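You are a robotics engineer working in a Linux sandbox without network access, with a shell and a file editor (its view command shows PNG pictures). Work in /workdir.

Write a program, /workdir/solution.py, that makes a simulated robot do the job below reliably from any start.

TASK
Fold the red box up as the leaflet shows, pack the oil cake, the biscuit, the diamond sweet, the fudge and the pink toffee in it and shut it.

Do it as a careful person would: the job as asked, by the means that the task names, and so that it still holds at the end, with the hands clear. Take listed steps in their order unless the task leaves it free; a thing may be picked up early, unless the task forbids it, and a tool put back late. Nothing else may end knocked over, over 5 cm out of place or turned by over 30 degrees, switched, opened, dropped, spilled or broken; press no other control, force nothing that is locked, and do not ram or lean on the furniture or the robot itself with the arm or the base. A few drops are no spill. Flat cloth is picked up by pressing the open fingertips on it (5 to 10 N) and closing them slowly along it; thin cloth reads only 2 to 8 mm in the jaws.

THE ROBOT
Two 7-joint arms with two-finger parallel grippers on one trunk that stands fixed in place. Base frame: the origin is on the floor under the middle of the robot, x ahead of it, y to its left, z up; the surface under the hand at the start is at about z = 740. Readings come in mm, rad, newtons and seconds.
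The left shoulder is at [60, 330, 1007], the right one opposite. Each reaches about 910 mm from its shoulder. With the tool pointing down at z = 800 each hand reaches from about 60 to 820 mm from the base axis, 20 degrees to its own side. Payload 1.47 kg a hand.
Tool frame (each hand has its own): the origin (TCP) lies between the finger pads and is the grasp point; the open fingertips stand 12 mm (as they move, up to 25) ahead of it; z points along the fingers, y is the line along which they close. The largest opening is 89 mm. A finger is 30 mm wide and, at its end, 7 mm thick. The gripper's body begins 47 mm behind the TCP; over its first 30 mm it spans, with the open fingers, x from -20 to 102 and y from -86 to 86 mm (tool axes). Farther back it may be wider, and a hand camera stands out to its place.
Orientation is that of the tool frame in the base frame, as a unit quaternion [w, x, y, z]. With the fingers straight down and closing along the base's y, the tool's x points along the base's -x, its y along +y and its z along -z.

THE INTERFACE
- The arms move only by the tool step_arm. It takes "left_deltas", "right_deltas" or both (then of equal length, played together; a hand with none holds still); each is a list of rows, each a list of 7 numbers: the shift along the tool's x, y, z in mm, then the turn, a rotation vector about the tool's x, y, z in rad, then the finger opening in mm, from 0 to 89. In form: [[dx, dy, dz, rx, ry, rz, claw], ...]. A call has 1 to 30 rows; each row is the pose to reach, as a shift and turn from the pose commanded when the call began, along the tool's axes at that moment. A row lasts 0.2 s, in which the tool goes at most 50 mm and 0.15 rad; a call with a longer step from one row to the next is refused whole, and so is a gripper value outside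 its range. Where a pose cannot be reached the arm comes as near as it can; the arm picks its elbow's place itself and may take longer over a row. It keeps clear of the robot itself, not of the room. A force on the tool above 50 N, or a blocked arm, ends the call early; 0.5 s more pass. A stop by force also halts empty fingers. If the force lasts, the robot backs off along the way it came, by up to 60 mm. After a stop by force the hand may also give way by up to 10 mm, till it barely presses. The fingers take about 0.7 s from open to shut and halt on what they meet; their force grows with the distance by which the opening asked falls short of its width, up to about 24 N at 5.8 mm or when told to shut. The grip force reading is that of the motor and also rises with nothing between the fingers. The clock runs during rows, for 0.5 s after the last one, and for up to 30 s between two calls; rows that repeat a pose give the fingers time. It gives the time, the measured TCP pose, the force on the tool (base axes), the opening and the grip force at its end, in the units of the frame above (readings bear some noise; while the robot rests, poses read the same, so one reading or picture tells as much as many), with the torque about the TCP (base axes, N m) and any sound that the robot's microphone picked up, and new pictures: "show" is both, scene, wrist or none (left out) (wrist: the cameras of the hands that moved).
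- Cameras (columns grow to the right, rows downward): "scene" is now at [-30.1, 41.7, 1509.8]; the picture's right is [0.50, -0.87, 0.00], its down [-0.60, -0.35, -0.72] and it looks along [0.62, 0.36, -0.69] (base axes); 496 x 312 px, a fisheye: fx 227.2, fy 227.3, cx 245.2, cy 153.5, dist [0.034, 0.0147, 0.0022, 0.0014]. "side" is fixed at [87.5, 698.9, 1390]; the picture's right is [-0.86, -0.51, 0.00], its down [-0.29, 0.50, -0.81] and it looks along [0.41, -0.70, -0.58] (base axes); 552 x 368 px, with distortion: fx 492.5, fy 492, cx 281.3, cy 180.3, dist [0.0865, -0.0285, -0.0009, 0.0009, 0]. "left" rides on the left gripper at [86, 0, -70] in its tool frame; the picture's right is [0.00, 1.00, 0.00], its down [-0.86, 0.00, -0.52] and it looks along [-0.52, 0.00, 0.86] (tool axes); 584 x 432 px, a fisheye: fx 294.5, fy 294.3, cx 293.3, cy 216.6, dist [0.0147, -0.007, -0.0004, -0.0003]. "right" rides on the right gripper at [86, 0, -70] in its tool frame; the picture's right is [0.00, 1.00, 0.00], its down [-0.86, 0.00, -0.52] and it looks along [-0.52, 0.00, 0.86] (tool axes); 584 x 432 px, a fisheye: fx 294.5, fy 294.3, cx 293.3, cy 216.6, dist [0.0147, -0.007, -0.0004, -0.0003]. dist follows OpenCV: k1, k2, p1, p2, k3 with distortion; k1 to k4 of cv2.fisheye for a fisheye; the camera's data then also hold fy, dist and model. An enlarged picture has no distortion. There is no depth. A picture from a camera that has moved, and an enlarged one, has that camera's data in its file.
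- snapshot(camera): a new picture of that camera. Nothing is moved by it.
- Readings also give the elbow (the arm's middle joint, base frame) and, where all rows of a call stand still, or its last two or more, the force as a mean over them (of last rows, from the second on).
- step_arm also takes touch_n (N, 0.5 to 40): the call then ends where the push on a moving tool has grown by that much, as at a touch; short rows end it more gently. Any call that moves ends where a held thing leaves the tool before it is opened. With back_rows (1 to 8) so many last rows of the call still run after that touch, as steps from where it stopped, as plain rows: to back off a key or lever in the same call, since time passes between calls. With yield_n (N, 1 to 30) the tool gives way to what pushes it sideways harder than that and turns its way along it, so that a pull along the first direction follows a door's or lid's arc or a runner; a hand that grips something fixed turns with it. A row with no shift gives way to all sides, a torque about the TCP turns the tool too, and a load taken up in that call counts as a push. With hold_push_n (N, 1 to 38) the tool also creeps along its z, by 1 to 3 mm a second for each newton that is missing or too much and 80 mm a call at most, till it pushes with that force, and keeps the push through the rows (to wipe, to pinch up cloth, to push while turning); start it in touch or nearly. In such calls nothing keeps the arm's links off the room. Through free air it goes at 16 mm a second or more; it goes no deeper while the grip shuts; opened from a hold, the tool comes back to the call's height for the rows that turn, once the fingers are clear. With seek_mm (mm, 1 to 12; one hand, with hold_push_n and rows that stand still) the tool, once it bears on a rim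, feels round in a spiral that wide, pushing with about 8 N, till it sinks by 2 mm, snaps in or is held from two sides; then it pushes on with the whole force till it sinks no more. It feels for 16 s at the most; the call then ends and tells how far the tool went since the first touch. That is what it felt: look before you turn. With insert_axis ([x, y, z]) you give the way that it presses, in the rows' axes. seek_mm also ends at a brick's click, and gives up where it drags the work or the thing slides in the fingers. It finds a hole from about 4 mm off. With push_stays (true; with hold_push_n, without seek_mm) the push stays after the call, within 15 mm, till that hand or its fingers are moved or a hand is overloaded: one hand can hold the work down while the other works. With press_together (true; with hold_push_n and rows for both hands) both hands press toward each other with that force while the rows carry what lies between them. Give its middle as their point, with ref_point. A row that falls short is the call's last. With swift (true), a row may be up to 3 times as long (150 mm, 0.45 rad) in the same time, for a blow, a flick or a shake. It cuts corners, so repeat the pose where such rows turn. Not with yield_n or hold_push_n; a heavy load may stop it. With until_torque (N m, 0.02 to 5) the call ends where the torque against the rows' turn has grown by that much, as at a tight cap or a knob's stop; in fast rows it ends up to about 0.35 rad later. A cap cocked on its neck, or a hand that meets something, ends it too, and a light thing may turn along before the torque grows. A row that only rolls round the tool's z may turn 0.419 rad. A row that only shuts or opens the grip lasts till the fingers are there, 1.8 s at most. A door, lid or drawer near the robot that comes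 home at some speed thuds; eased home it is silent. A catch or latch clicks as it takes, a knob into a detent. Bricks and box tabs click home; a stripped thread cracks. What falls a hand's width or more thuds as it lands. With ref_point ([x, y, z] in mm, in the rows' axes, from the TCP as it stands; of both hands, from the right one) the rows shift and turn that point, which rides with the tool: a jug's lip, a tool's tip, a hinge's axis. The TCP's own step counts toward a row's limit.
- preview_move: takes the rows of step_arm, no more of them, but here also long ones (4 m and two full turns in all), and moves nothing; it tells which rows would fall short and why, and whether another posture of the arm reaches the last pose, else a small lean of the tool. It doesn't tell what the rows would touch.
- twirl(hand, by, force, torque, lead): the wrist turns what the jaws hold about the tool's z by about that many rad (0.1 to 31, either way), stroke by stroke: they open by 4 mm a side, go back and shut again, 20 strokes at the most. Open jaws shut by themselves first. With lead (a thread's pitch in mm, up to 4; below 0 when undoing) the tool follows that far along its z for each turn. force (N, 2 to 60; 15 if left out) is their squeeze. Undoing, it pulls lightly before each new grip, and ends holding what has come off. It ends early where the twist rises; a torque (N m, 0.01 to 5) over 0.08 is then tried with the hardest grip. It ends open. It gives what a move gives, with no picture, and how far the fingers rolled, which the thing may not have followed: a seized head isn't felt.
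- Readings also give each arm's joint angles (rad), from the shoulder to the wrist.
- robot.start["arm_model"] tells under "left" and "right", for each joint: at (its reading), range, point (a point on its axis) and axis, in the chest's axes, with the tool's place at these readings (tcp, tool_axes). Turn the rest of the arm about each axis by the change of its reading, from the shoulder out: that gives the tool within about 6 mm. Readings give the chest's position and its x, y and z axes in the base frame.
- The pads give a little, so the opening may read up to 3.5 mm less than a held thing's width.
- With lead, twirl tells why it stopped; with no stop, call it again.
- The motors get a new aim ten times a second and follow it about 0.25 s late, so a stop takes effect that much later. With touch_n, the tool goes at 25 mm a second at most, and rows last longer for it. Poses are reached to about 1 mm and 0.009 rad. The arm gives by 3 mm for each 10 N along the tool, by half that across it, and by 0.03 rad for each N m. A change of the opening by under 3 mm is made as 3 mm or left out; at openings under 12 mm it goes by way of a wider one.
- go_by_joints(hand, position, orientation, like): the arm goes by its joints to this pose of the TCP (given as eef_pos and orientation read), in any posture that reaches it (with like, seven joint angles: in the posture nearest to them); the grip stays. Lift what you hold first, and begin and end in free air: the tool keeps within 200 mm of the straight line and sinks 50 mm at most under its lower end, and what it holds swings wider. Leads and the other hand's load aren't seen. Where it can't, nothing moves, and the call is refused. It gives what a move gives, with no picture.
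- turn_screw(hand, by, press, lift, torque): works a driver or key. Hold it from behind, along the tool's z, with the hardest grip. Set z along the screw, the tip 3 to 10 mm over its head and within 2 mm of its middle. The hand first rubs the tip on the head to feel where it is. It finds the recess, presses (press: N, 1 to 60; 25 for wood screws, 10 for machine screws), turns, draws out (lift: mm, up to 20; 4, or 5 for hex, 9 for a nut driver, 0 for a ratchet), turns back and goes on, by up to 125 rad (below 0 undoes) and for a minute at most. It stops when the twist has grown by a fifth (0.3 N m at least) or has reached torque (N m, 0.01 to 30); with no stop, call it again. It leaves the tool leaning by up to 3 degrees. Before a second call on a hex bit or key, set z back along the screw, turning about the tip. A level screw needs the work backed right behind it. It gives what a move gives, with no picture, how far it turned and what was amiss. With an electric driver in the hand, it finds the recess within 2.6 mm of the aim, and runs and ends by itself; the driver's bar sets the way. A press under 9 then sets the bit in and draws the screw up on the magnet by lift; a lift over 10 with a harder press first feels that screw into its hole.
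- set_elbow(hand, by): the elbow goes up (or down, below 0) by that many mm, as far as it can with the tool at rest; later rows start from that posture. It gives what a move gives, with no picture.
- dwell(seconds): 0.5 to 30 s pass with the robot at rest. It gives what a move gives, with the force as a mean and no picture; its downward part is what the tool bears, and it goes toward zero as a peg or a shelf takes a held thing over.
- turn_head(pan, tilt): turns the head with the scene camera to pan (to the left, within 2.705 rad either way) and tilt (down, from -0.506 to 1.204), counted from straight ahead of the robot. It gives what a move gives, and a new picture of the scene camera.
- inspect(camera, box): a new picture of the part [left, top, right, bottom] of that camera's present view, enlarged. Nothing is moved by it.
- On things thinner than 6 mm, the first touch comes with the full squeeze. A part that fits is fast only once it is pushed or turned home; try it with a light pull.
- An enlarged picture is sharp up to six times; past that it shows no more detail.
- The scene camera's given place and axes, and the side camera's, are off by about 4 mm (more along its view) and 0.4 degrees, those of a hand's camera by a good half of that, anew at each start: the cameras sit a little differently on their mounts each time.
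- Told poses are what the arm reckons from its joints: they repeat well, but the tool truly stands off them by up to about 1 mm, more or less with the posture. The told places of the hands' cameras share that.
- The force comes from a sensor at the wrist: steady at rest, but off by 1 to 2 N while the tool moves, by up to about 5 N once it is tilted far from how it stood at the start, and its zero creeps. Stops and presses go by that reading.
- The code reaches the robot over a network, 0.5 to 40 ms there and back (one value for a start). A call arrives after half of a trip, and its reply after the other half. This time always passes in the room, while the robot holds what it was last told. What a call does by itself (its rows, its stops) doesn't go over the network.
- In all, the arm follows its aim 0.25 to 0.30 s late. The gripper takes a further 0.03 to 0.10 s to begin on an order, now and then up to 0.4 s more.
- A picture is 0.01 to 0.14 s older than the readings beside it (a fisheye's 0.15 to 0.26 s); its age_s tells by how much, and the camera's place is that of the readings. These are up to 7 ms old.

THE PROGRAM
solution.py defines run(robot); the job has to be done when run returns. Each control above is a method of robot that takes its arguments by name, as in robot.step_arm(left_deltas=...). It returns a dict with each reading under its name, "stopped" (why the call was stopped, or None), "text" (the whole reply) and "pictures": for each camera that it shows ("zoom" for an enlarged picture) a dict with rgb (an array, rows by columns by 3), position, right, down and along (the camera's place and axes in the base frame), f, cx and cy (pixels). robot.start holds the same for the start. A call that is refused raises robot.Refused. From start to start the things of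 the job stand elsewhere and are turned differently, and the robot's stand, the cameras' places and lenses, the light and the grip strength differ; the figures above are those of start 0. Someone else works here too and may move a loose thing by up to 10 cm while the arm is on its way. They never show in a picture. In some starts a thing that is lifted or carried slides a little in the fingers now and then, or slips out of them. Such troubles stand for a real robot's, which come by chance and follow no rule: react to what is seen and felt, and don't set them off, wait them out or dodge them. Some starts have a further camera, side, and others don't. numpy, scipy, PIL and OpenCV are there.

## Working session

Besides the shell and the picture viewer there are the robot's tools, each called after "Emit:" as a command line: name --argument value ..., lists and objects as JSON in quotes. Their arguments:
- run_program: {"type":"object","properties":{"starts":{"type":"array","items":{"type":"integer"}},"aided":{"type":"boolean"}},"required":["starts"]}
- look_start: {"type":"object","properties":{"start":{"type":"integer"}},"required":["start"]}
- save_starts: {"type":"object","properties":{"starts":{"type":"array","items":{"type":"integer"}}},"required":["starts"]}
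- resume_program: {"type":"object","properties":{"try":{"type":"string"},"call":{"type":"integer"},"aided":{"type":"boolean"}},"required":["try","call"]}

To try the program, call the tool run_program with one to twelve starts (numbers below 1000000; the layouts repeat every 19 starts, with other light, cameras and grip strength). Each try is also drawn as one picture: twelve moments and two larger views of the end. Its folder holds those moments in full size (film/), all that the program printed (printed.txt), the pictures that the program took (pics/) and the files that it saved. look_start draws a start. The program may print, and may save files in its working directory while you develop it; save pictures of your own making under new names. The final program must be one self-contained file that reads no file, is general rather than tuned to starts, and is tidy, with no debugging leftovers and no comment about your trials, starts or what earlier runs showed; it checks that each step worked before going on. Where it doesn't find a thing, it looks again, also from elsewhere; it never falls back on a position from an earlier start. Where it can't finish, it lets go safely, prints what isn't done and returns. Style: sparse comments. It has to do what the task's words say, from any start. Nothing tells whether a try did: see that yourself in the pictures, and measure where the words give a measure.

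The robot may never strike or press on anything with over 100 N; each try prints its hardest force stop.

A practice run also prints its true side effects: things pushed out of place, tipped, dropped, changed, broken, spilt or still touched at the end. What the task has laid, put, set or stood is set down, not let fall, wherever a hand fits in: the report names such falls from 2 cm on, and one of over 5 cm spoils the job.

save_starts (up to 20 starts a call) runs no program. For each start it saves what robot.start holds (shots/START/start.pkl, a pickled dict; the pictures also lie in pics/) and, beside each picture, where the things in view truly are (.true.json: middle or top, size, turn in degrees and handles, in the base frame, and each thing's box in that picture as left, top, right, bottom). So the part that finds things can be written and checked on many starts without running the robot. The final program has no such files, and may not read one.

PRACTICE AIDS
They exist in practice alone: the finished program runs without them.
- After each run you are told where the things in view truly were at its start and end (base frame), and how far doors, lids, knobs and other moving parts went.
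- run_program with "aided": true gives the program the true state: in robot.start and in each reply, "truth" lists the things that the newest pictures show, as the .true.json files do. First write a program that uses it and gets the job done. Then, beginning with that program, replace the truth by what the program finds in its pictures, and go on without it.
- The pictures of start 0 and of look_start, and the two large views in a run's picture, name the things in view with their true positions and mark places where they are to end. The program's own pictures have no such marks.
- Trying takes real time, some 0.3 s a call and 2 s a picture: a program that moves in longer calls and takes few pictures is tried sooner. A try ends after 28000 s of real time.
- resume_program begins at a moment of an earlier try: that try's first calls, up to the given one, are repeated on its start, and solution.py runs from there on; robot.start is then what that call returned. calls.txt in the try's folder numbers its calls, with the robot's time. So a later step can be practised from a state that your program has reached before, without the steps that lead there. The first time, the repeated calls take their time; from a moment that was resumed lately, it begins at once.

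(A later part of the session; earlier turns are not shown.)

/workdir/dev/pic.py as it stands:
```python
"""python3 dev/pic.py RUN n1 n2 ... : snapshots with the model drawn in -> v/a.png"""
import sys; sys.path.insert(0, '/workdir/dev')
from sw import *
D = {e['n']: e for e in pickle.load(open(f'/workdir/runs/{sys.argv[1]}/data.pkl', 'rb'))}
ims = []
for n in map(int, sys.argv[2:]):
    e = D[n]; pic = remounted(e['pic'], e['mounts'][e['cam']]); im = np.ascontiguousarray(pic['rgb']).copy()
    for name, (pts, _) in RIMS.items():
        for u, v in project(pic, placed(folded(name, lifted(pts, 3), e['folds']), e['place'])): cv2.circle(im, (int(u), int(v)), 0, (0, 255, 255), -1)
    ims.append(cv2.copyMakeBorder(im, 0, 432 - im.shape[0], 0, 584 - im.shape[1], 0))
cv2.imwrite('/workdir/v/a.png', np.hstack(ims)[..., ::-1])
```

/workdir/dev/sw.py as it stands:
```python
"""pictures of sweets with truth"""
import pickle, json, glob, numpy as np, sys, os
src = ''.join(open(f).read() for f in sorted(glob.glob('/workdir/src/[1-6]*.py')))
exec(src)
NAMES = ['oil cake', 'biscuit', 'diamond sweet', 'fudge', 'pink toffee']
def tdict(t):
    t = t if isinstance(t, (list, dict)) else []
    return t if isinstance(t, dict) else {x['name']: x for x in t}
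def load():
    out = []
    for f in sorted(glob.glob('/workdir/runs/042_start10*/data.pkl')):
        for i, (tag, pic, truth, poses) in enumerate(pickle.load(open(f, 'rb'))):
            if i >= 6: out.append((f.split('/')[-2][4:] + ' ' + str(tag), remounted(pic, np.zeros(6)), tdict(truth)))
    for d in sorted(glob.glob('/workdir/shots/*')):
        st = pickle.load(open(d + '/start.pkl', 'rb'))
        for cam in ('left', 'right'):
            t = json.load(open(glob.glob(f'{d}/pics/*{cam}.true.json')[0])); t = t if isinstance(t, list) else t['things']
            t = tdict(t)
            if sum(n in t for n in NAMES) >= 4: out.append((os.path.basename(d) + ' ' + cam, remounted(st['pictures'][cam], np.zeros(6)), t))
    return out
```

Emit:
resume_program --try "059_start8" --call 208 --aided true

```text
start 8: the program ran to its end; ended at 559 s after 43 calls; force stops 0; side effects: none; picture: runs/060_start8/film.png
truly, at the start (base frame, mm): red box middle [477.0, -192.0, 741.0], turned -124.0 degrees; oil cake middle [556.0, 83.0, 762.0], turned -104.0 degrees; red box inside top [479.0, -193.0, 743.0], turned -124.0 degrees; biscuit middle [614.0, 143.0, 756.0], turned -104.0 degrees; diamond sweet middle [636.0, 63.0, 756.0], turned -96.0 degrees; fudge middle [693.0, 123.0, 758.0], turned -20.0 degrees; pink toffee middle [715.0, 43.0, 757.0], turned -111.0 degrees; red box right side middle [417.0, -280.0, 741.0], turned to -0.0 degrees (shut 90.0, open 0.0); red box right back ear middle [505.0, -340.0, 741.0], turned to 0.0 degrees (shut 90.0, open 0.0); red box right front ear middle [329.0, -220.0, 741.0], turned to -0.0 degrees (shut 90.0, open 0.0); red box front wall middle [389.0, -132.0, 741.0], turned to -0.0 degrees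 (shut 90.0, open 0.0); red box back wall middle [566.0, -252.0, 741.0], turned to -0.0 degrees (shut 90.0, open 0.0); cotton wick middle [445.0, 252.0, 757.0], turned 90.0 degrees; cotton wick middle [395.0, 252.0, 757.0], turned 90.0 degrees; cotton wick middle [495.0, 252.0, 757.0], turned 90.0 degrees; red box wall top middle [366.0, -116.0, 741.0], turned to -0.0 degrees (shut 90.0, open 0.0)
truly, at the end (base frame, mm): red box middle [453.0, -132.0, 741.0], turned -180.0 degrees; oil cake middle [556.0, 83.0, 762.0], turned -104.0 degrees; red box inside top [453.0, -133.0, 743.0], turned -180.0 degrees; biscuit middle [614.0, 143.0, 756.0], turned -104.0 degrees; diamond sweet middle [636.0, 63.0, 756.0], turned -96.0 degrees; fudge middle [693.0, 123.0, 758.0], turned -20.0 degrees; pink toffee middle [715.0, 43.0, 757.0], turned -111.0 degrees; red box lid flap middle [453.0, -280.0, 929.0], turned to 86.0 degrees (shut 90.0, open 0.0); red box right lid wing middle [376.0, -257.0, 858.0], turned to 91.4 degrees (shut 90.0, open 0.0); red box lid middle [453.0, -274.0, 848.0], turned to 27.9 degrees (shut 90.0, open 0.0); red box left lid wing middle [529.0, -257.0, 858.0], turned to 93.5 degrees (shut 90.0, open 0.0); red box right side middle [372.0, -132.0, 767.0], turned to 90.3 degrees (shut 90.0, open 0.0); red box right back ear middle [400.0, -212.0, 766.0], turned to 86.8 degrees (shut 90.0, open 0.0); red box wall top middle [453.0, -53.0, 792.0], turned to 87.1 degrees (shut 90.0, open 0.0); red box right front ear middle [401.0, -53.0, 766.0], turned to 89.6 degrees (shut 90.0, open 0.0); red box back wall middle [453.0, -232.0, 759.0], turned to 43.3 degrees (shut 90.0, open 0.0)
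truly, parts that move: red box right side turns from 90 (shut) to 0 (open) degrees: -0 at the start, -0 to 157.7 on the way, 90.3 at the end; red box right back ear turns from 90 (shut) to 0 (open) degrees: 0 at the start, -68.4 to 156.7 on the way, 86.8 at the end; red box right front ear turns from 90 (shut) to 0 (open) degrees: -0 at the start, -68.4 to 150.4 on the way, 89.6 at the end; red box front wall turns from 90 (shut) to 0 (open) degrees: -0 at the start, -0 to 90.6 on the way, 89.4 at the end; red box back wall turns from 90 (shut) to 0 (open) degrees: -0 at the start, -0 to 43.3 on the way, 43.3 at the end; red box wall top turns from 90 (shut) to 0 (open) degrees: -0 at the start, -0 to 89.4 on the way, 87.1 at the end; red box left side turns from 90 (shut) to 0 (open) degrees: -0 at the start, -0 to 146.8 on the way, 89.1 at the end; red box inner wall turns from 90 (shut) to 0 (open) degrees: 0 at the start, 0 to 108.8 on the way, 92.1 at the end
```

Emit:
resume_program --try "059_start2" --call 134 --aided true

```text
start 2: the program ran to its end; ended at 296 s after 29 calls; force stops 0; side effects: none; picture: runs/061_start2/film.png
truly, at the start (base frame, mm): red box middle [536.0, -229.0, 741.0], turned -166.0 degrees; oil cake middle [587.0, 89.0, 762.0], turned 80.0 degrees; red box inside top [536.0, -231.0, 743.0], turned -166.0 degrees; biscuit middle [535.0, 25.0, 756.0], turned 80.0 degrees; diamond sweet middle [507.0, 103.0, 756.0], turned 88.0 degrees; fudge middle [454.0, 39.0, 758.0], turned 164.0 degrees; pink toffee middle [426.0, 117.0, 757.0], turned 73.0 degrees; red box right front ear middle [407.0, -150.0, 741.0], turned to -0.0 degrees (shut 90.0, open 0.0); red box front wall middle [511.0, -125.0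, 741.0], turned to -0.0 degrees (shut 90.0, open 0.0); red box wall top middle [504.0, -98.0, 741.0], turned to -0.0 degrees (shut 90.0, open 0.0); red box right side middle [432.0, -254.0, 741.0], turned to -0.0 degrees (shut 90.0, open 0.0); red box inner wall middle [497.0, -71.0, 741.0], turned to 0.0 degrees (shut 90.0, open 0.0); cotton wick middle [445.0, 252.0, 757.0], turned 90.0 degrees; cotton wick middle [395.0, 252.0, 757.0], turned 90.0 degrees; cotton wick middle [495.0, 252.0, 757.0], turned 90.0 degrees; red box left front ear middle [614.0, -100.0, 741.0], turned to -0.0 degrees (shut 90.0, open 0.0)
truly, at the end (base frame, mm): red box middle [468.0, -242.0, 741.0], turned -173.0 degrees; oil cake middle [587.0, 89.0, 762.0], turned 80.0 degrees; red box inside top [468.0, -243.0, 743.0], turned -173.0 degrees; biscuit middle [535.0, 25.0, 756.0], turned 80.0 degrees; diamond sweet middle [507.0, 103.0, 756.0], turned 88.0 degrees; fudge middle [454.0, 39.0, 758.0], turned 164.0 degrees; pink toffee middle [426.0, 117.0, 757.0], turned 73.0 degrees; red box inner wall middle [456.0, -149.0, 801.0], turned to 65.7 degrees (shut 90.0, open 0.0); red box left back ear middle [532.0, -315.0, 768.0], turned to 85.0 degrees (shut 90.0, open 0.0); red box right back ear middle [424.0, -329.0, 768.0], turned to 84.0 degrees (shut 90.0, open 0.0); red box wall top middle [454.0, -129.0, 784.0], turned to 28.9 degrees (shut 90.0, open 0.0); red box left side middle [550.0, -231.0, 767.0], turned to 87.6 degrees (shut 90.0, open 0.0); red box back wall middle [481.0, -348.0, 742.0], turned to 0.0 degrees (shut 90.0, open 0.0); red box right side middle [386.0, -252.0, 767.0], turned to 87.7 degrees (shut 90.0, open 0.0); red box front wall middle [456.0,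 -145.0, 761.0], turned to 51.3 degrees (shut 90.0, open 0.0); red box left front ear middle [511.0, -155.0, 768.0], turned to 85.4 degrees (shut 90.0, open 0.0)
truly, parts that move: red box right front ear turns from 90 (shut) to 0 (open) degrees: -0 at the start, -30.7 to 148.6 on the way, 85.5 at the end; red box front wall turns from 90 (shut) to 0 (open) degrees: -0 at the start, -0 to 92 on the way, 51.3 at the end; red box wall top turns from 90 (shut) to 0 (open) degrees: -0 at the start, -0 to 58.6 on the way, 28.9 at the end; red box right side turns from 90 (shut) to 0 (open) degrees: -0 at the start, -0 to 147.5 on the way, 87.7 at the end; red box inner wall turns from 90 (shut) to 0 (open) degrees: 0 at the start, 0 to 121.2 on the way, 65.7 at the end; red box left front ear turns from 90 (shut) to 0 (open) degrees: -0 at the start, -28 to 150 on the way, 85.4 at the end; red box right lid wing turns from 90 (shut) to 0 (open) degrees: 0 at the start, 0 to 0.1 on the way, 0.1 at the end; red box right back ear turns from 90 (shut) to 0 (open) degrees: 0 at the start, -30.6 to 153.7 on the way, 84 at the end
```

```bash
cd /workdir; W=200 ./L 060_start8 '.'; W=200 ./L 061_start2 '.'
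```

```text
[1] 452.9 run  |r F=[-0.3  0.5  0.3] w=0.0 IW=92 FW=90 WT=89 RFE=90 LFE=90 RS=90 LS=89 LF=86 RBE=86
[2] 454.6 run  |r F=[-0.2  0.7  0.2] w=0.0 RLW=73
[3] 455.6 run  |r F=[0.7 1.3 0.6] w=0.0 RLW=90
[4] 456.6 run  |r F=[1.1 0.3 1. ] w=0.0 RLW=107
[5] 457.6 run  |r F=[ 1.5 -0.1  2.4] w=0.0 RLW=125
[6] 458.9 run  |r F=[ 1.2 -0.3  2.8] w=0.0 RLW=154
[7] 463.3 run  |r F=[ 0.8 -0.4  2.5] w=0.0
[8] 467.5 run  |r F=[ 0.  -0.6  2.3] w=0.0
[9] 469.1 run  |r F=[ 0.   0.  -0.3] w=0.0 RLW=92
[10] 471.5 run  |r F=[-0.2  0.6  0.3] w=0.0 LLW=76
[11] 472.4 run  |r F=[-1.3  0.7  1.9] w=0.0 LLW=83
[12] 473.4 run  |r F=[-0.7 -0.2  6.8] w=0.0 LLW=98
[13] 474.4 run  |r F=[ 3.6  0.  11.1] w=0.0 LLW=118
[14] 475.8 run  |r F=[-0.6 -0.3  3.9] w=0.0 LLW=156
[15] 480.2 run  |r F=[-0.5 -0.3  3.6] w=0.0
[16] 484.3 run  |r F=[-0.5 -0.2  3.4] w=0.0
[17] 485.9 run  |r F=[-0.3  0.5  0.3] w=0.0 LLW=94
[18] 489.0 run  |r F=[-0.4  0.4 -0.1] w=0.0 LBE=83
[19] 491.2 raise_lid<g  |r F=[-0.3  0.3 -0.4] w=0.0
[20] 493.2 tip_tray<raise_lid  |l F=[0.1 0.  0.6] w=9.2 |r F=[-0.4  0.1  0.2] w=0.0 <red box [451.0, -124.0, 777.0] 180.0 24>
[21] 494.6 raise_lid<g  |r F=[-0.2  0.1 -0.1] w=0.0
[22] 496.4 tip_tray<raise_lid  |l F=[-0.1 -0.   0.5] w=9.2 |r F=[-0.3  0.3 -0.5] w=0.0 <red box [452.0, -131.0, 742.0] -180.0 0> L=4
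[23] 501.9 raise_lid<g  |r F=[-0.5  1.2  0.4] w=0.0 L=13
[24] 503.9 raise_lid<g  |r F=[-0.8  0.1 -0.1] w=0.0 L=0
[25] 504.9 raise_lid<g  |r F=[-0.8  0.2 -0.2] w=0.0
   == raise_lid () -> None [ 450. -132.  180.]   
[26] 506.9 release_wall<run  |l F=[-0.2 -0.   0.1] w=30.4
[27] 509.4 overview<look  |r F=[-0.3  0.1  0.2] w=88.9
[28] 511.6 fly<view  |l F=[-0.   0.6  0.4] w=88.9 BW=39
[29]  picture<view snapshot
   == look  -> None [ 451.7 -129.9  180.2] err=[ 0.3 -1.1  0.2] {'back': 40} [0.87]
[30] 515.4 fly<shut  |l F=[-0.5  0.6  0.7] w=0.0
[31] 518.2 shut<g  |l F=[-0.2  0.5  0.7] w=0.0 |r F=[-0.5  0.6  0.1] w=0.0
[32] 519.7 touch<shut  |l F=[-0.1  0.2  1. ] w=0.0
[33] 520.7 shut<g  |l F=[ 1.6 -0.4  7.3] w=0.0 |r F=[-0.5  0.2 -0.4] w=0.0
[34] 526.7 push_lid<shut  |r F=[-0.9  0.8  0. ] w=0.0 L=4
[35] 532.4 push_lid<shut  |r F=[-0.4  1.8  0.4] w=0.0 L=26
[36] 538.0 push_lid<shut  |r F=[0.  0.4 1.1] w=0.0 L=65
[37] 540.8 shut<g  |r F=[-0.2  0.3  0.4] w=0.0
[38] 542.2 shut<g  |l F=[0.5 0.5 0.3] w=0.0 ERR=[-0.4  0.9  2.7] ERRrot=[ -3. -10.   2.] L=28
[39] 544.6 overview<look  |r F=[-0.3  0.4  0.1] w=88.9 ERR=[1.2 0.9 2.1]
[40] 548.2 fly<view  |l F=[-0.1  0.6  0.3] w=88.9 ERR=[-0.2  0.9  2.9] BW=43
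[41]  picture<view snapshot
   == look  -> None [ 453.  -130.   180.1] err=[-0.  -2.   0.1] {'back': 45, 'lid': 26} [0.82]
   == shut () -> False [ 453.  -130.   180.1]   
[42] 558.9 run dwell
[43]  picture<run snapshot
real 171
[1] 264.2 run  |l F=[0.2 1.1 0.2] w=0.0 |r F=[-0.3  0.2 -0.6] w=50.0 IW=3 LBE=85 RBE=84 LS=84 RS=84 WT=8 FW=21
[2] 265.4 touch<holding  |r F=[-0.5  0.1 -0.2] w=50.0
[3] 266.9 holding<run  |r F=[2.9 2.6 9.8] w=51.1 gf=3.3
[4] 268.4 holding<run  |r F=[ 1.   0.1 17.7] w=51.5 gf=4.2
[5] 269.9 holding<run  |r F=[ 3.1  2.2 25.2] w=52.9 gf=6.8
[6] 271.5 holding<run  |r F=[ 1.9 -0.4 30.4] w=53.3 gf=9.5
[7] 274.0 run  |l F=[-0.7 -1.7  0.3] w=0.0 IW=8 WT=16 FW=91 RFE=92
[8] 275.3 run  |l F=[ 0.2 -0.3  3.5] w=25.2 IW=14 WT=25 RFE=95
    [('front wall', 91), ('wall top', 25), ('inner wall', 14)] [  1.5 -71.   78.3]
[9] 276.1 run  |l F=[ 0.6 -0.2  3.5] w=50.4 WT=38 RFE=104 LFE=104
    [('front wall', 92), ('wall top', 38), ('inner wall', 15)] [  1.1 -72.9  65.8]
[10] 276.8 run  |l F=[ 0.  -0.7  3.5] w=62.3 WT=56
    [('front wall', 92), ('wall top', 56), ('inner wall', 15)] [  1.  -72.3  54.4]
[11] 278.1 run  |l F=[ 0.2 -0.2  5.7] w=58.3 gf=1.8 WT=52 IW=32 LFE=102
    [('front wall', 92), ('wall top', 52), ('inner wall', 32)] [  0.9 -65.7  48.3]
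[12] 279.3 run  |l F=[-0.1  0.6  7. ] w=51.5 gf=2.6 IW=41
    [('front wall', 92), ('wall top', 51), ('inner wall', 41)] [  1.1 -60.3  46.2]
[13] 280.6 run  |l F=[ 0.5 -0.1  9.6] w=49.0 gf=3.7 WT=43 IW=58 RFE=100
    [('front wall', 91), ('wall top', 43), ('inner wall', 58)] [  1.  -58.4  43.2]
[14] 281.3 run  |l F=[-1.  -0.3  2.5] w=41.8 gf=1.5 WT=49 IW=76 RFE=94 LFE=94
    [('front wall', 91), ('wall top', 49), ('inner wall', 76)] [  1.4 -61.7  31.4]
[15] 281.7 run  |l F=[-0.5 -0.1  3.1] w=40.7 left-tool
[16] 282.4 run  |l F=[ 1.4 -0.6  3.1] w=41.0 gf=1.1 IW=73
    [('front wall', 90), ('wall top', 49), ('inner wall', 73)] [  1.4 -61.4  31.3]
[17] 283.8 run  |l F=[-1.3  0.2  1.4] w=37.4 gf=1.3 left-tool IW=80
[18] 284.6 run  |l F=[0.1 0.1 3.9] w=37.4 gf=1.6
    [('front wall', 91), ('wall top', 51), ('inner wall', 81)] [  0.6 -62.9  26.1]
[19] 285.8 run  |l F=[-0.5  1.6  2.6] w=35.3 gf=1.2 IW=94 LFE=91 RFE=91
    [('front wall', 89), ('wall top', 51), ('inner wall', 94)] [  0.  -64.6  15.2]
[20] 287.1 run  |l F=[-0.5  0.2  2.6] w=29.9 gf=2.2 IW=102
    [('front wall', 89), ('wall top', 50), ('inner wall', 102)] [ -0.2 -67.1   8. ]
[21] 288.3 run  |l F=[-0.7  0.2  2.5] w=28.1 gf=2.5 IW=105
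    [('front wall', 89), ('wall top', 50), ('inner wall', 105)] [ -0.3 -68.4   6.1]
[22] 289.0 run  |l F=[-2.4  2.8 -0.1] w=20.5 gf=6.8 IW=113 WT=52 LS=87
    [('front wall', 90), ('wall top', 52), ('inner wall', 113)] [ -0.1 -72.2   3.6]
[23] 290.3 run  |l F=[-2.7  3.4 -0.1] w=9.7 IW=121 WT=58
    [('front wall', 91), ('wall top', 58), ('inner wall', 121)] [  0.1 -77.5   3.1]
[24] 291.0 run  |l F=[-4.1  6.8 -0.3] w=9.4
    [('front wall', 90), ('wall top', 59), ('inner wall', 121)] [  0.2 -77.6   3.3]
[25]  picture<run snapshot
[26] 292.8 run  |l F=[-0.2 -0.7 -0.9] w=70.6 FW=78 IW=66 WT=29
[27] 293.7 run  |l F=[-0.4 -0.3 -3.8] w=70.6 RS=88 FW=52 RFE=86
[28] 295.0 holding<run  |r F=[-0.1  0.5 -0.6] w=50.0 left-tool LFE=85
[29] 295.9 holding<run  |r F=[ 0.1  2.2 -0.8] w=50.0
real 69
```

```bash
cd /workdir && ls runs | tr '\n' ' '; for d in runs/03[6-9]* runs/04[01]*; do echo "--- $d"; f=$d/log.txt; [ -f $f ] || f=$d/printed.txt; tail -22 $f | cut -c1-210; done | tail -120
```

```text
002_start0 003_start0 004_start1 005_start1 006_start1 007_start1 008_start1 009_start1 010_start1 011_start1 012_start1 013_start1 014_start1 015_start1 016_start0 017_start14 018_start14 019_start14 020_start14 021_start14 022_start14 023_start14 024_start14 025_start14 026_start14 027_start14 028_start14 029_start14 030_start14 031_start14 032_start14 033_start14 034_start14 035_start14 036_start14 037_start14 038_start14 039_start14 040_start14 041_start14 042_start100 042_start101 042_start102 042_start103 042_start104 042_start105 043_start14 043_start17 044_start0 044_start1 044_start17 044_start7 045_start0 045_start1 045_start17 045_start7 046_start7 047_start1 048_start1 049_start1 050_start1 050_start11 050_start16 050_start4 051_start1 051_start17 052_start1 053_start17 053_start7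 054_start7 055_start7 056_start0 057_start0 057_start1 057_start17 057_start7 058_start0 058_start7 059_start2 059_start3 059_start5 059_start6 059_start8 059_start9 060_start8 061_start2 chest axes: [[1.0, 0.0, 0.0012], [0.0, 1.0, -0.0003], [-0.0012, 0.0003, 1.0]]
head pan, tilt: [-0.218, 0.817]
[8] t=216.6 off (2) | l e=[-0.1  0.1  0.3] F=[ 0.4  0.3 -0.1] w=0.0 | r e=[ 0.1  0.1 -0.1] F=[-2.5 -2.5 29.8] w=53.7
      box [528.0, -130.0, 741.0] 170.0 0 BW=0 FW=89 IW=91 LBE=82 LS=90 RBE=83 RFE=90 RS=90 WT=88
      box [528.0, -130.0, 741.0] 170.0 0 BW=0 FW=89 IW=91 LBE=82 LS=90 RBE=83 RFE=90 RS=90 WT=88
--- runs/037_start14
      box [529.0, -120.0, 742.0] 170.0 0 BW=32 FW=90 IW=94 LBE=84 LS=89 RBE=85 RLW=83 RS=90 WT=87
calls 17
[18] t=272.0 take (17) | l e=[-0.4  0.2  0.7] F=[ 0.3  0.7 -0.2] w=9.5 | r e=[-0.1 -0.6 -0.2] F=[ 0.  -0.4  0.6] w=70.0
      box [529.0, -120.0, 742.0] 170.0 0 FW=90 IW=94 LLW=0 LS=89 L=-0 LF=-0 RBE=85 RS=90 WT=87
[19] t=277.8 fold (26) | l e=[-0.3  0.3  0.7] F=[ 0.3  0.9 -0.2] w=9.2 | r e=[-0.6 -0.2  0.1] F=[-0.1 -0.2  0.2] w=4.4
      box [529.0, -120.0, 742.0] 170.0 0 FW=90 IW=94 LBE=84 LLW=0 LS=89 L=-0 LF=-0 RS=90 WT=87
[21] t=289.2 fold (51) | l e=[-0.3  0.2  0.7] F=[ 0.5  0.9 -0.4] w=9.2 | r e=[-0.1 -0.3 -0.2] F=[ 0.1 -0.   0.3] w=0.0
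      box [529.0, -120.0, 742.0] 170.0 0 FW=90 IW=94 LLW=0 LS=89 L=-0 LF=-0 RLW=83 RS=90 WT=87
[22] t=294.4 ease (18) | l e=[-0.3  0.3  0.7] F=[ 0.6  0.8 -0.5] w=9.2 | r e=[-0.3 -0.6 -0.5] F=[-0.2 -0.3  0. ] w=40.1
      box [529.0, -120.0, 742.0] 170.0 0 BW=32 FW=90 IW=94 LBE=84 LLW=0 LS=89 RBE=85 RS=90 WT=87
      box [529.0, -120.0, 742.0] 170.0 0 BW=32 FW=90 IW=94 LBE=84 LLW=0 LS=89 RBE=85 RS=90 WT=87
calls 23
[24] t=298.4 take (17) | l e=[-0.3  0.4  0.7] F=[ 0.6  0.9 -0.3] w=9.2 | r e=[-0.1 -0.4 -0.2] F=[ 0.  -0.2  0.2] w=0.0
      box [529.0, -120.0, 742.0] 170.0 0 FW=90 IW=94 LLW=0 LS=89 L=-0 LF=-0 RLW=83 RS=90 WT=87
[25] t=302.3 tuck (16) | l e=[-0.4  0.2  0.8] F=[ 0.5  0.7 -0.3] w=9.2 | r e=[-0.4  0.3 -0.8] F=[-0.2 -0.3 -0.1] w=0.0
      box [529.0, -120.0, 742.0] 170.0 0 FW=90 IW=94 LLW=0 LS=89 L=-0 LF=-0 RLW=83 RS=90 WT=87
[27] t=312.4 tuck (45) | l e=[-0.5  0.1  0.8] F=[ 0.5  1.  -0.3] w=9.2 | r e=[-0.   0.5 -0.3] F=[-0.4 -0.1  0.2] w=0.0
      box [529.0, -120.0, 742.0] 170.0 0 FW=90 IW=94 LLW=0 LS=89 L=-3 LF=-0 RLW=83 RS=90 WT=87
      box [529.0, -120.0, 742.0] 170.0 0 FW=90 IW=94 LLW=0 LS=89 L=-3 LF=-0 RLW=83 RS=90 WT=87
[29] t=315.3 ease (11) | l e=[-0.4  0.1  0.8] F=[ 0.3  0.7 -0.3] w=9.2 | r e=[-0.7 -0.6 -0.5] F=[-0.3 -0.3 -0.2] w=49.6
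      box [529.0, -120.0, 742.0] 170.0 0 BW=13 FW=90 IW=94 LBE=82 LS=89 RBE=83 RLW=83 RS=90 WT=87
      box [529.0, -120.0, 742.0] 170.0 0 BW=13 FW=90 IW=94 LBE=82 LS=89 RBE=83 RLW=83 RS=90 WT=87
--- runs/038_start14
      box [528.0, -121.0, 742.0] 170.0 0 FW=90 IW=94 LLW=83 LS=89 L=-1 LF=145 RLW=83 RS=90 WT=87
      box [528.0, -121.0, 742.0] 170.0 0 FW=90 IW=94 LLW=83 LS=89 L=-1 LF=145 RLW=83 RS=90 WT=87
[13] t=316.9 ease (11) | l e=[ 0.  -0.4 -0.2] F=[ 0.4  0.8 -0.7] w=9.5 | r e=[-1.2  0.3  0. ] F=[-0.3 -0.3  0.2] w=50.0
      box [529.0, -120.0, 742.0] 170.0 0 FW=90 IW=94 LLW=83 LS=89 L=-1 LF=86 RLW=83 RS=90 WT=87
      box [529.0, -120.0, 742.0] 170.0 0 FW=90 IW=94 LLW=83 LS=89 L=-1 LF=86 RLW=83 RS=90 WT=87
calls 14
[15] t=319.3 away (9) | l e=[ 0.1 -0.4 -0.1] F=[ 0.5  0.7 -0.7] w=9.2 | r e=[-0.7 -0.8 -0.1] F=[ 0.  -0.3  0.1] w=0.0
      box [529.0, -120.0, 742.0] 170.0 0 BW=14 FW=90 IW=94 LBE=82 LS=89 LF=86 RBE=83 RS=90 WT=87
[16] t=321.4 tilt (7) | l e=[ 0.1 -0.5  0.1] F=[ 0.4  0.8 -1. ] w=9.2 | r e=[-1.2 -0.1 -0.6] F=[ 0.  -0.1  0.4] w=0.0
      box [531.0, -113.0, 777.0] 170.0 25 FW=90 IW=94 LBE=82 LS=89 L=-1 LF=86 RBE=83 RS=90 WT=87
      box [531.0, -113.0, 777.0] 170.0 25 FW=90 IW=94 LBE=82 LS=89 L=-1 LF=86 RBE=83 RS=90 WT=87
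[18] t=323.4 under (3) | l e=[-0.  -0.4 -0.1] F=[ 0.3  0.8 -0.8] w=9.2 | r e=[-0.2 -1.4 -0.3] F=[-0.1 -0.2  0.2] w=0.0
      box [530.0, -113.0, 777.0] 170.0 25 FW=90 IW=94 LLW=82 LS=89 L=-1 LF=86 RLW=83 RS=90 WT=87
[19] t=326.0 level (6) | l e=[-0.1 -0.1 -0.3] F=[ 0.5  1.2 -0.5] w=9.2 | r e=[-0.3  0.  -0.4] F=[-0.1 -0.5  0.1] w=0.0
      box [531.0, -114.0, 742.0] 170.0 0 FW=90 IW=94 LLW=82 LS=89 L=4 LF=86 RLW=83 RS=89 WT=87
[20] t=331.6 raise (25) | l e=[ 2.4  5.6 -0.2] F=[ 1.8  8.4 -0.1] w=9.5 | r e=[ 1.6 -4.1  2.9] F=[-1.2 -8.8  4.9] w=0.0
      box [534.0, -108.0, 742.0] 170.0 0 FW=90 IW=94 LLW=82 LS=89 L=29 LF=82 RLW=83 RS=89 WT=87
      box [534.0, -108.0, 742.0] 170.0 0 FW=90 IW=94 LLW=82 LS=89 L=29 LF=82 RLW=83 RS=89 WT=87
[22] t=333.7 off (7) | l e=[ 0.1 -0.3 -0.4] F=[ 0.4  0.8 -0.1] w=9.2 | r e=[ 0.2 -0.3 -0.2] F=[ 0.  -0.3  0.3] w=0.0
      box [531.0, -114.0, 742.0] 170.0 0 FW=90 IW=94 LLW=82 LS=89 L=12 LF=84 RLW=83 RS=89 WT=87
      box [531.0, -114.0, 742.0] 170.0 0 FW=90 IW=94 LLW=82 LS=89 L=12 LF=84 RLW=83 RS=89 WT=87
      box [531.0, -114.0, 742.0] 170.0 0 FW=90 IW=94 LLW=82 LS=89 L=12 LF=84 RLW=83 RS=89 WT=87
--- runs/039_start14
      box [533.0, -113.0, 742.0] 170.0 0 FW=89 IW=93 LFE=90 LLW=87 L=74 LF=96 RFE=90 RLW=88 WT=86
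[13] t=348.6 push 87 (3) | l e=[3.7 3.5 3.2] F=[3.5 3.2 2.9] w=0.0 | r e=[ 3.1 -0.3 25.7] F=[-15.7 -13.4  43.1] w=0.0
      box [536.0, -111.0, 741.0] 170.0 0 FW=90 IW=87 LFE=90 LLW=88 L=74 LF=96 RFE=90 RLW=88 WT=93
    stopped in row 2 (right hand): the force on the tool passed its limit at 57 N (the readings are from after the stop); the commanded pose is now the measured one
[14] t=349.4 push 90 (2) | l e=[4.9 4.2 3.2] F=[-0.3  1.7  1.4] w=0.0 | r e=[0. 0. 0.] F=[-1.8 -2.4  3.8] w=0.0
      box [537.0, -111.0, 741.0] 170.0 0 FW=90 IW=86 LFE=90 LLW=88 L=74 LF=96 RFE=90 RLW=88 WT=94
      box [537.0, -110.0, 741.0] 170.0 0 FW=90 IW=86 LFE=90 LLW=88 L=74 LF=96 RFE=90 RLW=88 WT=94
    stopped in row 2 (right hand): the force on the tool passed its limit at 60 N (the readings are from after the stop); the commanded pose is now the measured one
[16] t=350.5 push 92 (2) | l e=[7.1 6.6 3.5] F=[0.4 1.  0.4] w=0.0 | r e=[0. 0. 0.] F=[-1.4 -1.3  3.2] w=0.0
      box [541.0, -108.0, 741.0] 171.0 0 FW=90 IW=85 LFE=90 LLW=88 L=74 LF=96 RFE=90 RLW=88 WT=94
    stopped in row 2 (right hand): the force on the tool passed its limit at 52 N (the readings are from after the stop); the commanded pose is now the measured one
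[17] t=351.5 push 94 (2) | l e=[8.4 8.3 3.6] F=[ 0.7  1.6 -0.6] w=0.0 | r e=[0. 0. 0.] F=[-1.4 -1.6  3.3] w=0.0
      box [544.0, -106.0, 741.0] 171.0 0 FW=90 IW=84 LFE=90 LLW=88 L=75 LF=95 RFE=90 RLW=88 WT=95
[18] t=352.4 off (2) | l e=[8.4 8.  3.1] F=[0.1 0.5 0.2] w=0.0 | r e=[ 0.6  0.2 -1.8] F=[-0.1 -0.4  0.1] w=0.0
      box [534.0, -106.0, 742.0] 170.0 0 FW=90 IW=84 LFE=90 LLW=88 L=77 LF=90 RFE=90 RLW=88 WT=95
      box [534.0, -106.0, 742.0] 170.0 0 FW=90 IW=84 LFE=90 LLW=88 L=76 LF=89 RFE=90 RLW=88 WT=95
[20] t=355.1 off (6) | l e=[7.1 7.7 3.2] F=[ 0.2  0.7 -0.5] w=0.0 | r e=[-0.3  0.  -1.2] F=[-0.2 -0.3  0.2] w=0.0
      box [534.0, -106.0, 742.0] 170.0 0 FW=90 IW=84 LFE=90 LLW=83 L=40 LF=86 RFE=90 RLW=83 WT=95
      box [534.0, -106.0, 742.0] 170.0 0 FW=90 IW=84 LFE=90 LLW=83 L=40 LF=86 RFE=90 RLW=83 WT=95
      box [534.0, -106.0, 742.0] 170.0 0 FW=90 IW=84 LFE=90 LLW=83 L=40 LF=86 RFE=90 RLW=83 WT=95
      box [534.0, -106.0, 742.0] 170.0 0 FW=90 IW=84 LFE=90 LLW=83 L=40 LF=86 RFE=90 RLW=83 WT=95
      box [534.0, -106.0, 742.0] 170.0 0 FW=90 IW=84 LFE=90 LLW=83 L=40 LF=86 RLW=83 WT=95
--- runs/040_start14
      box [531.0, -114.0, 741.0] 170.0 0 FW=90 IW=93 LFE=90 LLW=88 L=79 LF=108 RLW=88 RS=89 WT=86
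[8] t=348.2 ramp out (3) | l e=[0.3 0.4 0.5] F=[0.5 0.3 0.3] w=0.0 | r e=[0.1 0.3 0.2] F=[-0.3 -0.3  1. ] w=0.0
      box [531.0, -114.0, 741.0] 170.0 0 FW=89 IW=93 LFE=90 LLW=88 L=79 LF=97 RLW=88 RS=89 WT=86
[9] t=349.4 down 86 | l e=[0.3 0.4 0.4] F=[0.5 0.7 0.2] w=0.0 | r e=[0.4 0.4 0.7] F=[0.2 0.1 1.2] w=0.0
      box [531.0, -114.0, 741.0] 170.0 0 FW=89 IW=93 LFE=90 LLW=88 L=85 LF=94 RLW=88 RS=89 WT=86
[ -0.4 -49.1  64.2]
[10] t=350.8 down 93 | l e=[0.2 0.3 0.5] F=[0.3 0.7 0.4] w=0.0 | r e=[ 0.3 -0.3  1.1] F=[-0.1 -0.1  2.4] w=0.0
      box [531.0, -114.0, 741.0] 170.0 0 FW=89 IW=93 LFE=90 LLW=88 L=92 LF=89 RLW=88 RS=89 WT=86
[ -0.4 -48.9  49.5]
      box [531.0, -114.0, 741.0] 170.0 0 FW=89 IW=93 LFE=90 LLW=88 L=92 LF=89 RLW=88 RS=89 WT=86
[12] t=352.1 down 96 | l e=[0.1 0.4 0.5] F=[0.4 0.9 0.4] w=0.0 | r e=[ 0.4 -0.2  0. ] F=[-0.5 -0.3  2.9] w=0.0
      box [531.0, -114.0, 741.0] 170.0 0 FW=89 IW=93 LFE=90 LLW=88 L=92 LF=88 RLW=88 RS=90 WT=86
[ -0.4 -49.   48.1]
[13] t=353.1 off (2) | l e=[0.2 0.3 0.5] F=[0.5 0.6 0.2] w=0.0 | r e=[-0.4 -0.3 -1. ] F=[-0.3 -0.1  0. ] w=0.0
      box [531.0, -114.0, 741.0] 170.0 0 FW=89 IW=93 LFE=90 LLW=88 L=92 LF=88 RLW=88 RS=90 WT=86
      box [531.0, -114.0, 741.0] 170.0 0 FW=89 IW=93 LFE=90 LLW=88 L=92 LF=88 RLW=88 RS=90 WT=86
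[15] t=355.1 off (6) | l e=[0.  0.7 0.4] F=[ 0.6  0.4 -0.4] w=0.0 | r e=[ 0.6  0.5 -0.4] F=[-0.2 -0.1  0.1] w=0.0
      box [531.0, -114.0, 741.0] 170.0 0 FW=89 IW=93 LFE=90 LLW=88 L=92 LF=88 RLW=88 WT=86
      box [531.0, -114.0, 741.0] 170.0 0 FW=89 IW=93 LFE=90 LLW=88 L=92 LF=88 RLW=88 WT=86
      box [531.0, -114.0, 741.0] 170.0 0 FW=89 IW=93 LFE=90 LLW=88 L=92 LF=88 RLW=88 WT=86
      box [531.0, -114.0, 741.0] 170.0 0 FW=89 IW=93 LFE=90 LLW=88 L=92 LF=88 RLW=88 WT=86
      box [531.0, -114.0, 741.0] 170.0 0 FW=89 IW=93 LFE=90 LLW=88 L=92 LF=88 RLW=88 WT=86
--- runs/041_start14
time: 113.2
left_eef_pos: [437.2, 205.5, 845.8]
left_orientation: [0.002, 0.051, 0.999, 0.0]
left_force: [0.4, 0.2, -0.8]
left_wrist_torque: [-0.01, 0.06, -0.01]
left_gripper_width: 50.3
left_grasp_force: 0.1
left_joint angles: [1.735, -0.276, -1.417, 2.466, -0.403, 0.757, -2.621]
left_elbow: [123.2, 393.1, 1291.1]
right_eef_pos: [492.8, -98.6, 994.7]
right_orientation: [0.0, 0.0, 1.0, -0.001]
right_force: [-0.1, -0.1, 0.1]
right_wrist_torque: [0.01, -0.02, 0.0]
right_gripper_width: 88.7
right_grasp_force: 0.1
right_joint angles: [0.099, 0.058, 0.403, 1.897, -0.026, 1.19, -2.632]
right_elbow: [122.9, -303.1, 1296.9]
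left joints allow a turn about the tool's z of: [0.873, -5.934]
chest position: [0.0, -0.2, 1007.2]
chest axes: [[1.0, 0.0, 0.0], [0.0, 1.0, 0.0], [0.0, 0.0, 1.0]]
head pan, tilt: [-0.218, 0.817]
['stopped', 'text', 'time', 'left_eef_pos', 'left_orientation', 'left_force', 'left_wrist_torque', 'left_gripper_width', 'left_grasp_force', 'left_joint angles', 'left_elbow', 'right_eef_pos', 'right_orientatio
```

```bash
cd /workdir && f=runs/040_start14/log.txt; [ -f $f ] || f=runs/040_start14/printed.txt; head -24 $f | cut -c1-190; tail -45 runs/040_start14/solution.py; python3 dev/pic.py 060_start8 41; ls runs/060_start8/film
```

```text
      box [531.0, -113.0, 741.0] 170.0 0 FW=89 IW=93 LFE=90 LLW=82 LS=89 L=12 LF=84 RLW=83 WT=86
[ -0.4 -78.8  53.2]
[4] t=341.6 ramp (2) | l e=[ 0.6 -0.4  3.9] F=[0.  0.5 4.9] w=0.0 | r e=[0.  0.2 0.1] F=[ 0.1 -0.2  0.2] w=0.0
      box [531.0, -114.0, 741.0] 170.0 0 FW=89 IW=93 LFE=90 LLW=82 LS=89 L=12 LF=84 RLW=83 WT=86
[5] t=345.4 push (16) | l e=[1.5 1.8 2.5] F=[-0.3  3.1  4.1] w=0.0 | r e=[0.6 0.4 0.6] F=[ 0.7 -1.   1.9] w=0.0
      box [531.0, -114.0, 741.0] 170.0 0 FW=90 IW=93 LFE=90 LLW=87 L=69 LF=102 RLW=87 RS=89 WT=86
[6] t=347.0 down 80 | l e=[1.5 1.7 2.5] F=[0.2 3.  4. ] w=0.0 | r e=[ 0.2 -0.1  1.1] F=[-0.5 -1.8  2.5] w=0.0
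      box [531.0, -114.0, 741.0] 170.0 0 FW=90 IW=93 LFE=90 LLW=88 L=79 LF=108 RLW=88 RS=89 WT=86
[ -0.2 -46.6  77.5]
      box [531.0, -114.0, 741.0] 170.0 0 FW=90 IW=93 LFE=90 LLW=88 L=79 LF=108 RLW=88 RS=89 WT=86
[8] t=348.2 ramp out (3) | l e=[0.3 0.4 0.5] F=[0.5 0.3 0.3] w=0.0 | r e=[0.1 0.3 0.2] F=[-0.3 -0.3  1. ] w=0.0
      box [531.0, -114.0, 741.0] 170.0 0 FW=89 IW=93 LFE=90 LLW=88 L=79 LF=97 RLW=88 RS=89 WT=86
[9] t=349.4 down 86 | l e=[0.3 0.4 0.4] F=[0.5 0.7 0.2] w=0.0 | r e=[0.4 0.4 0.7] F=[0.2 0.1 1.2] w=0.0
      box [531.0, -114.0, 741.0] 170.0 0 FW=89 IW=93 LFE=90 LLW=88 L=85 LF=94 RLW=88 RS=89 WT=86
[ -0.4 -49.1  64.2]
[10] t=350.8 down 93 | l e=[0.2 0.3 0.5] F=[0.3 0.7 0.4] w=0.0 | r e=[ 0.3 -0.3  1.1] F=[-0.1 -0.1  2.4] w=0.0
      box [531.0, -114.0, 741.0] 170.0 0 FW=89 IW=93 LFE=90 LLW=88 L=92 LF=89 RLW=88 RS=89 WT=86
[ -0.4 -48.9  49.5]
      box [531.0, -114.0, 741.0] 170.0 0 FW=89 IW=93 LFE=90 LLW=88 L=92 LF=89 RLW=88 RS=89 WT=86
[12] t=352.1 down 96 | l e=[0.1 0.4 0.5] F=[0.4 0.9 0.4] w=0.0 | r e=[ 0.4 -0.2  0. ] F=[-0.5 -0.3  2.9] w=0.0
      box [531.0, -114.0, 741.0] 170.0 0 FW=89 IW=93 LFE=90 LLW=88 L=92 LF=88 RLW=88 RS=90 WT=86
[ -0.4 -49.   48.1]
[13] t=353.1 off (2) | l e=[0.2 0.3 0.5] F=[0.5 0.6 0.2] w=0.0 | r e=[-0.4 -0.3 -1. ] F=[-0.3 -0.1  0. ] w=0.0
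      box [531.0, -114.0, 741.0] 170.0 0 FW=89 IW=93 LFE=90 LLW=88 L=92 LF=88 RLW=88 RS=90 WT=86
def front(b):
    H = holder(1, 0, 35, 0, 50); T = lambda P: turned(P, -90, True)
    S = T([finger(194, 4, 6, 40, 20)])[0]
    b.do(right=[up(H, 70), up(H, 4)], left=[up(S, 90), S]); hold(b, 'right', H)
    scoop(b, 'left', T, 81.5, 104.5, 10, -1); print('calls', b.n)
    roll(b); unhold(b, 'right', H, 70)
def roll(b):
    T = lambda P: turned(P, -90, True); C = T(roll_path())
    b.do('roll', left=C[:17]); b.do('pinch', left=C[17:])
    b.do('off', left=T([finger(78, 5.5, 0, 12)] * 2 + [finger(70, 8, 0, 40)] * 2 + [finger(70, 90, 0, 40)]))
def tilted(pose, a):
    Q, t = frame('base', {'base': a}); return Q @ pose[0] + t, Q @ pose[1], pose[2]
def back(pose, d, g): return pose[0] - pose[1][:, 2] * d, pose[1], g
def wall(z, g): return turned([finger(78, z, 0, g)], -90, True)[0]
def wing(sx, a, g, **A):
    tau = np.interp(a, [0, 30, 90], [10, 15, 45]); n = 'RW' if sx > 0 else 'LW'
    return fork(n, {n: a, **A}, sx * np.interp(tau, [10, 45], [103, 100]), 243, 90 - sx * tau, -1, g)
def fold_wing(b, sx, bw=50, peak=142):
    b.do('fold', right=[wing(sx, a, 4, BW=bw) for a in np.r_[0, 0, 0, np.linspace(0, 90, 12)]])
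    b.do('fold', right=[wing(sx, a, 0, BW=bw) for a in np.r_[90, 90, np.linspace(90, peak, 9), [peak] * 40]])
    b.do('ease', right=[wing(sx, a, 4, BW=bw) for a in np.linspace(peak, 85, 7)] + [wing(sx, 85, 40, BW=bw)] * 2 + [back(wing(sx, 85, 40, BW=bw), 90, 40)])
def tuck(a, g, bw): return fork('TF', dict(BW=bw, TF=a), 0, 303, 90, -1, g)
def pusher(y, off, **A):
    phi = sum(A.values()); beta = np.interp(phi, [38, 60, 90, 130, 180], [28, 38, 52, 70, 75])
    Q, t = frame('L', A); R = rx(beta - 90) @ D
    return Q @ V(0, y, -off - 7 * abs(np.cos(np.radians(phi - beta)))) + t - R[:, 2] * reach(0), R, 0
def ramp(dz=0, dy=0):
    R = rx(25) @ T0 @ FLIP
    return V(0, -72.5 + dy, 57 + dz) - R @ V(-15, 0, reach(0)), R, 0
def run(robot):
    b = Job(robot); b.locate(); b.g['left'] = b.g['right'] = 0; c0 = b.c.copy()
    def see(): b.call('snapshot', camera='side'); b.angles()
    b.do(left=[ramp(8, 7)])
    touch(b, 'left', ramp(-8, 7), 2); print(b.local('left')); dz = b.local('left')[2] - 50.7 - 4; 
    b.do('ramp', left=[ramp(dz, 7)] * 2)
    P = lambda w, l, o=0: pusher(262, o, BW=w, L=l)
    b.do('push', right=[P(w, l) for w, l in zip(np.linspace(45, 90, 10), np.linspace(10, 35, 10))] + [P(90, l) for l in (42, 50, 57, 62, 66, 70)])
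    def down(l):
        r = b.play({'right': b.line(b.cmd['right'], b.W([P(90, l)])[0], 5)}, touch_n=10); b.say(f'down {l}'); b.angles(); print(b.local('right'))
    down(80); see()
    b.do('ramp out', left=[ramp(dz + 6, 5), ramp(dz + 4, -6), ramp(dz - 3, -6)])
    down(86); down(93); see(); down(96)
    b.do('off', right=[P(90, 90, 10), P(90, 90, 40)]); see()
    b.do('off', left=[ramp(20, -20), ramp(100, -80)], right=[P(90, 90, 160)]); see(); b.call('dwell', seconds=10); see()
    b.call('snapshot', camera='scene'); b.angles(); b.call('snapshot', camera='right'); b.angles()
00_0s.png
01_27s.png
02_54s.png
03_80s.png
04_107s.png
05_137s.png
06_194s.png
07_241s.png
08_301s.png
09_373s.png
10_468s.png
11_559s.png
```

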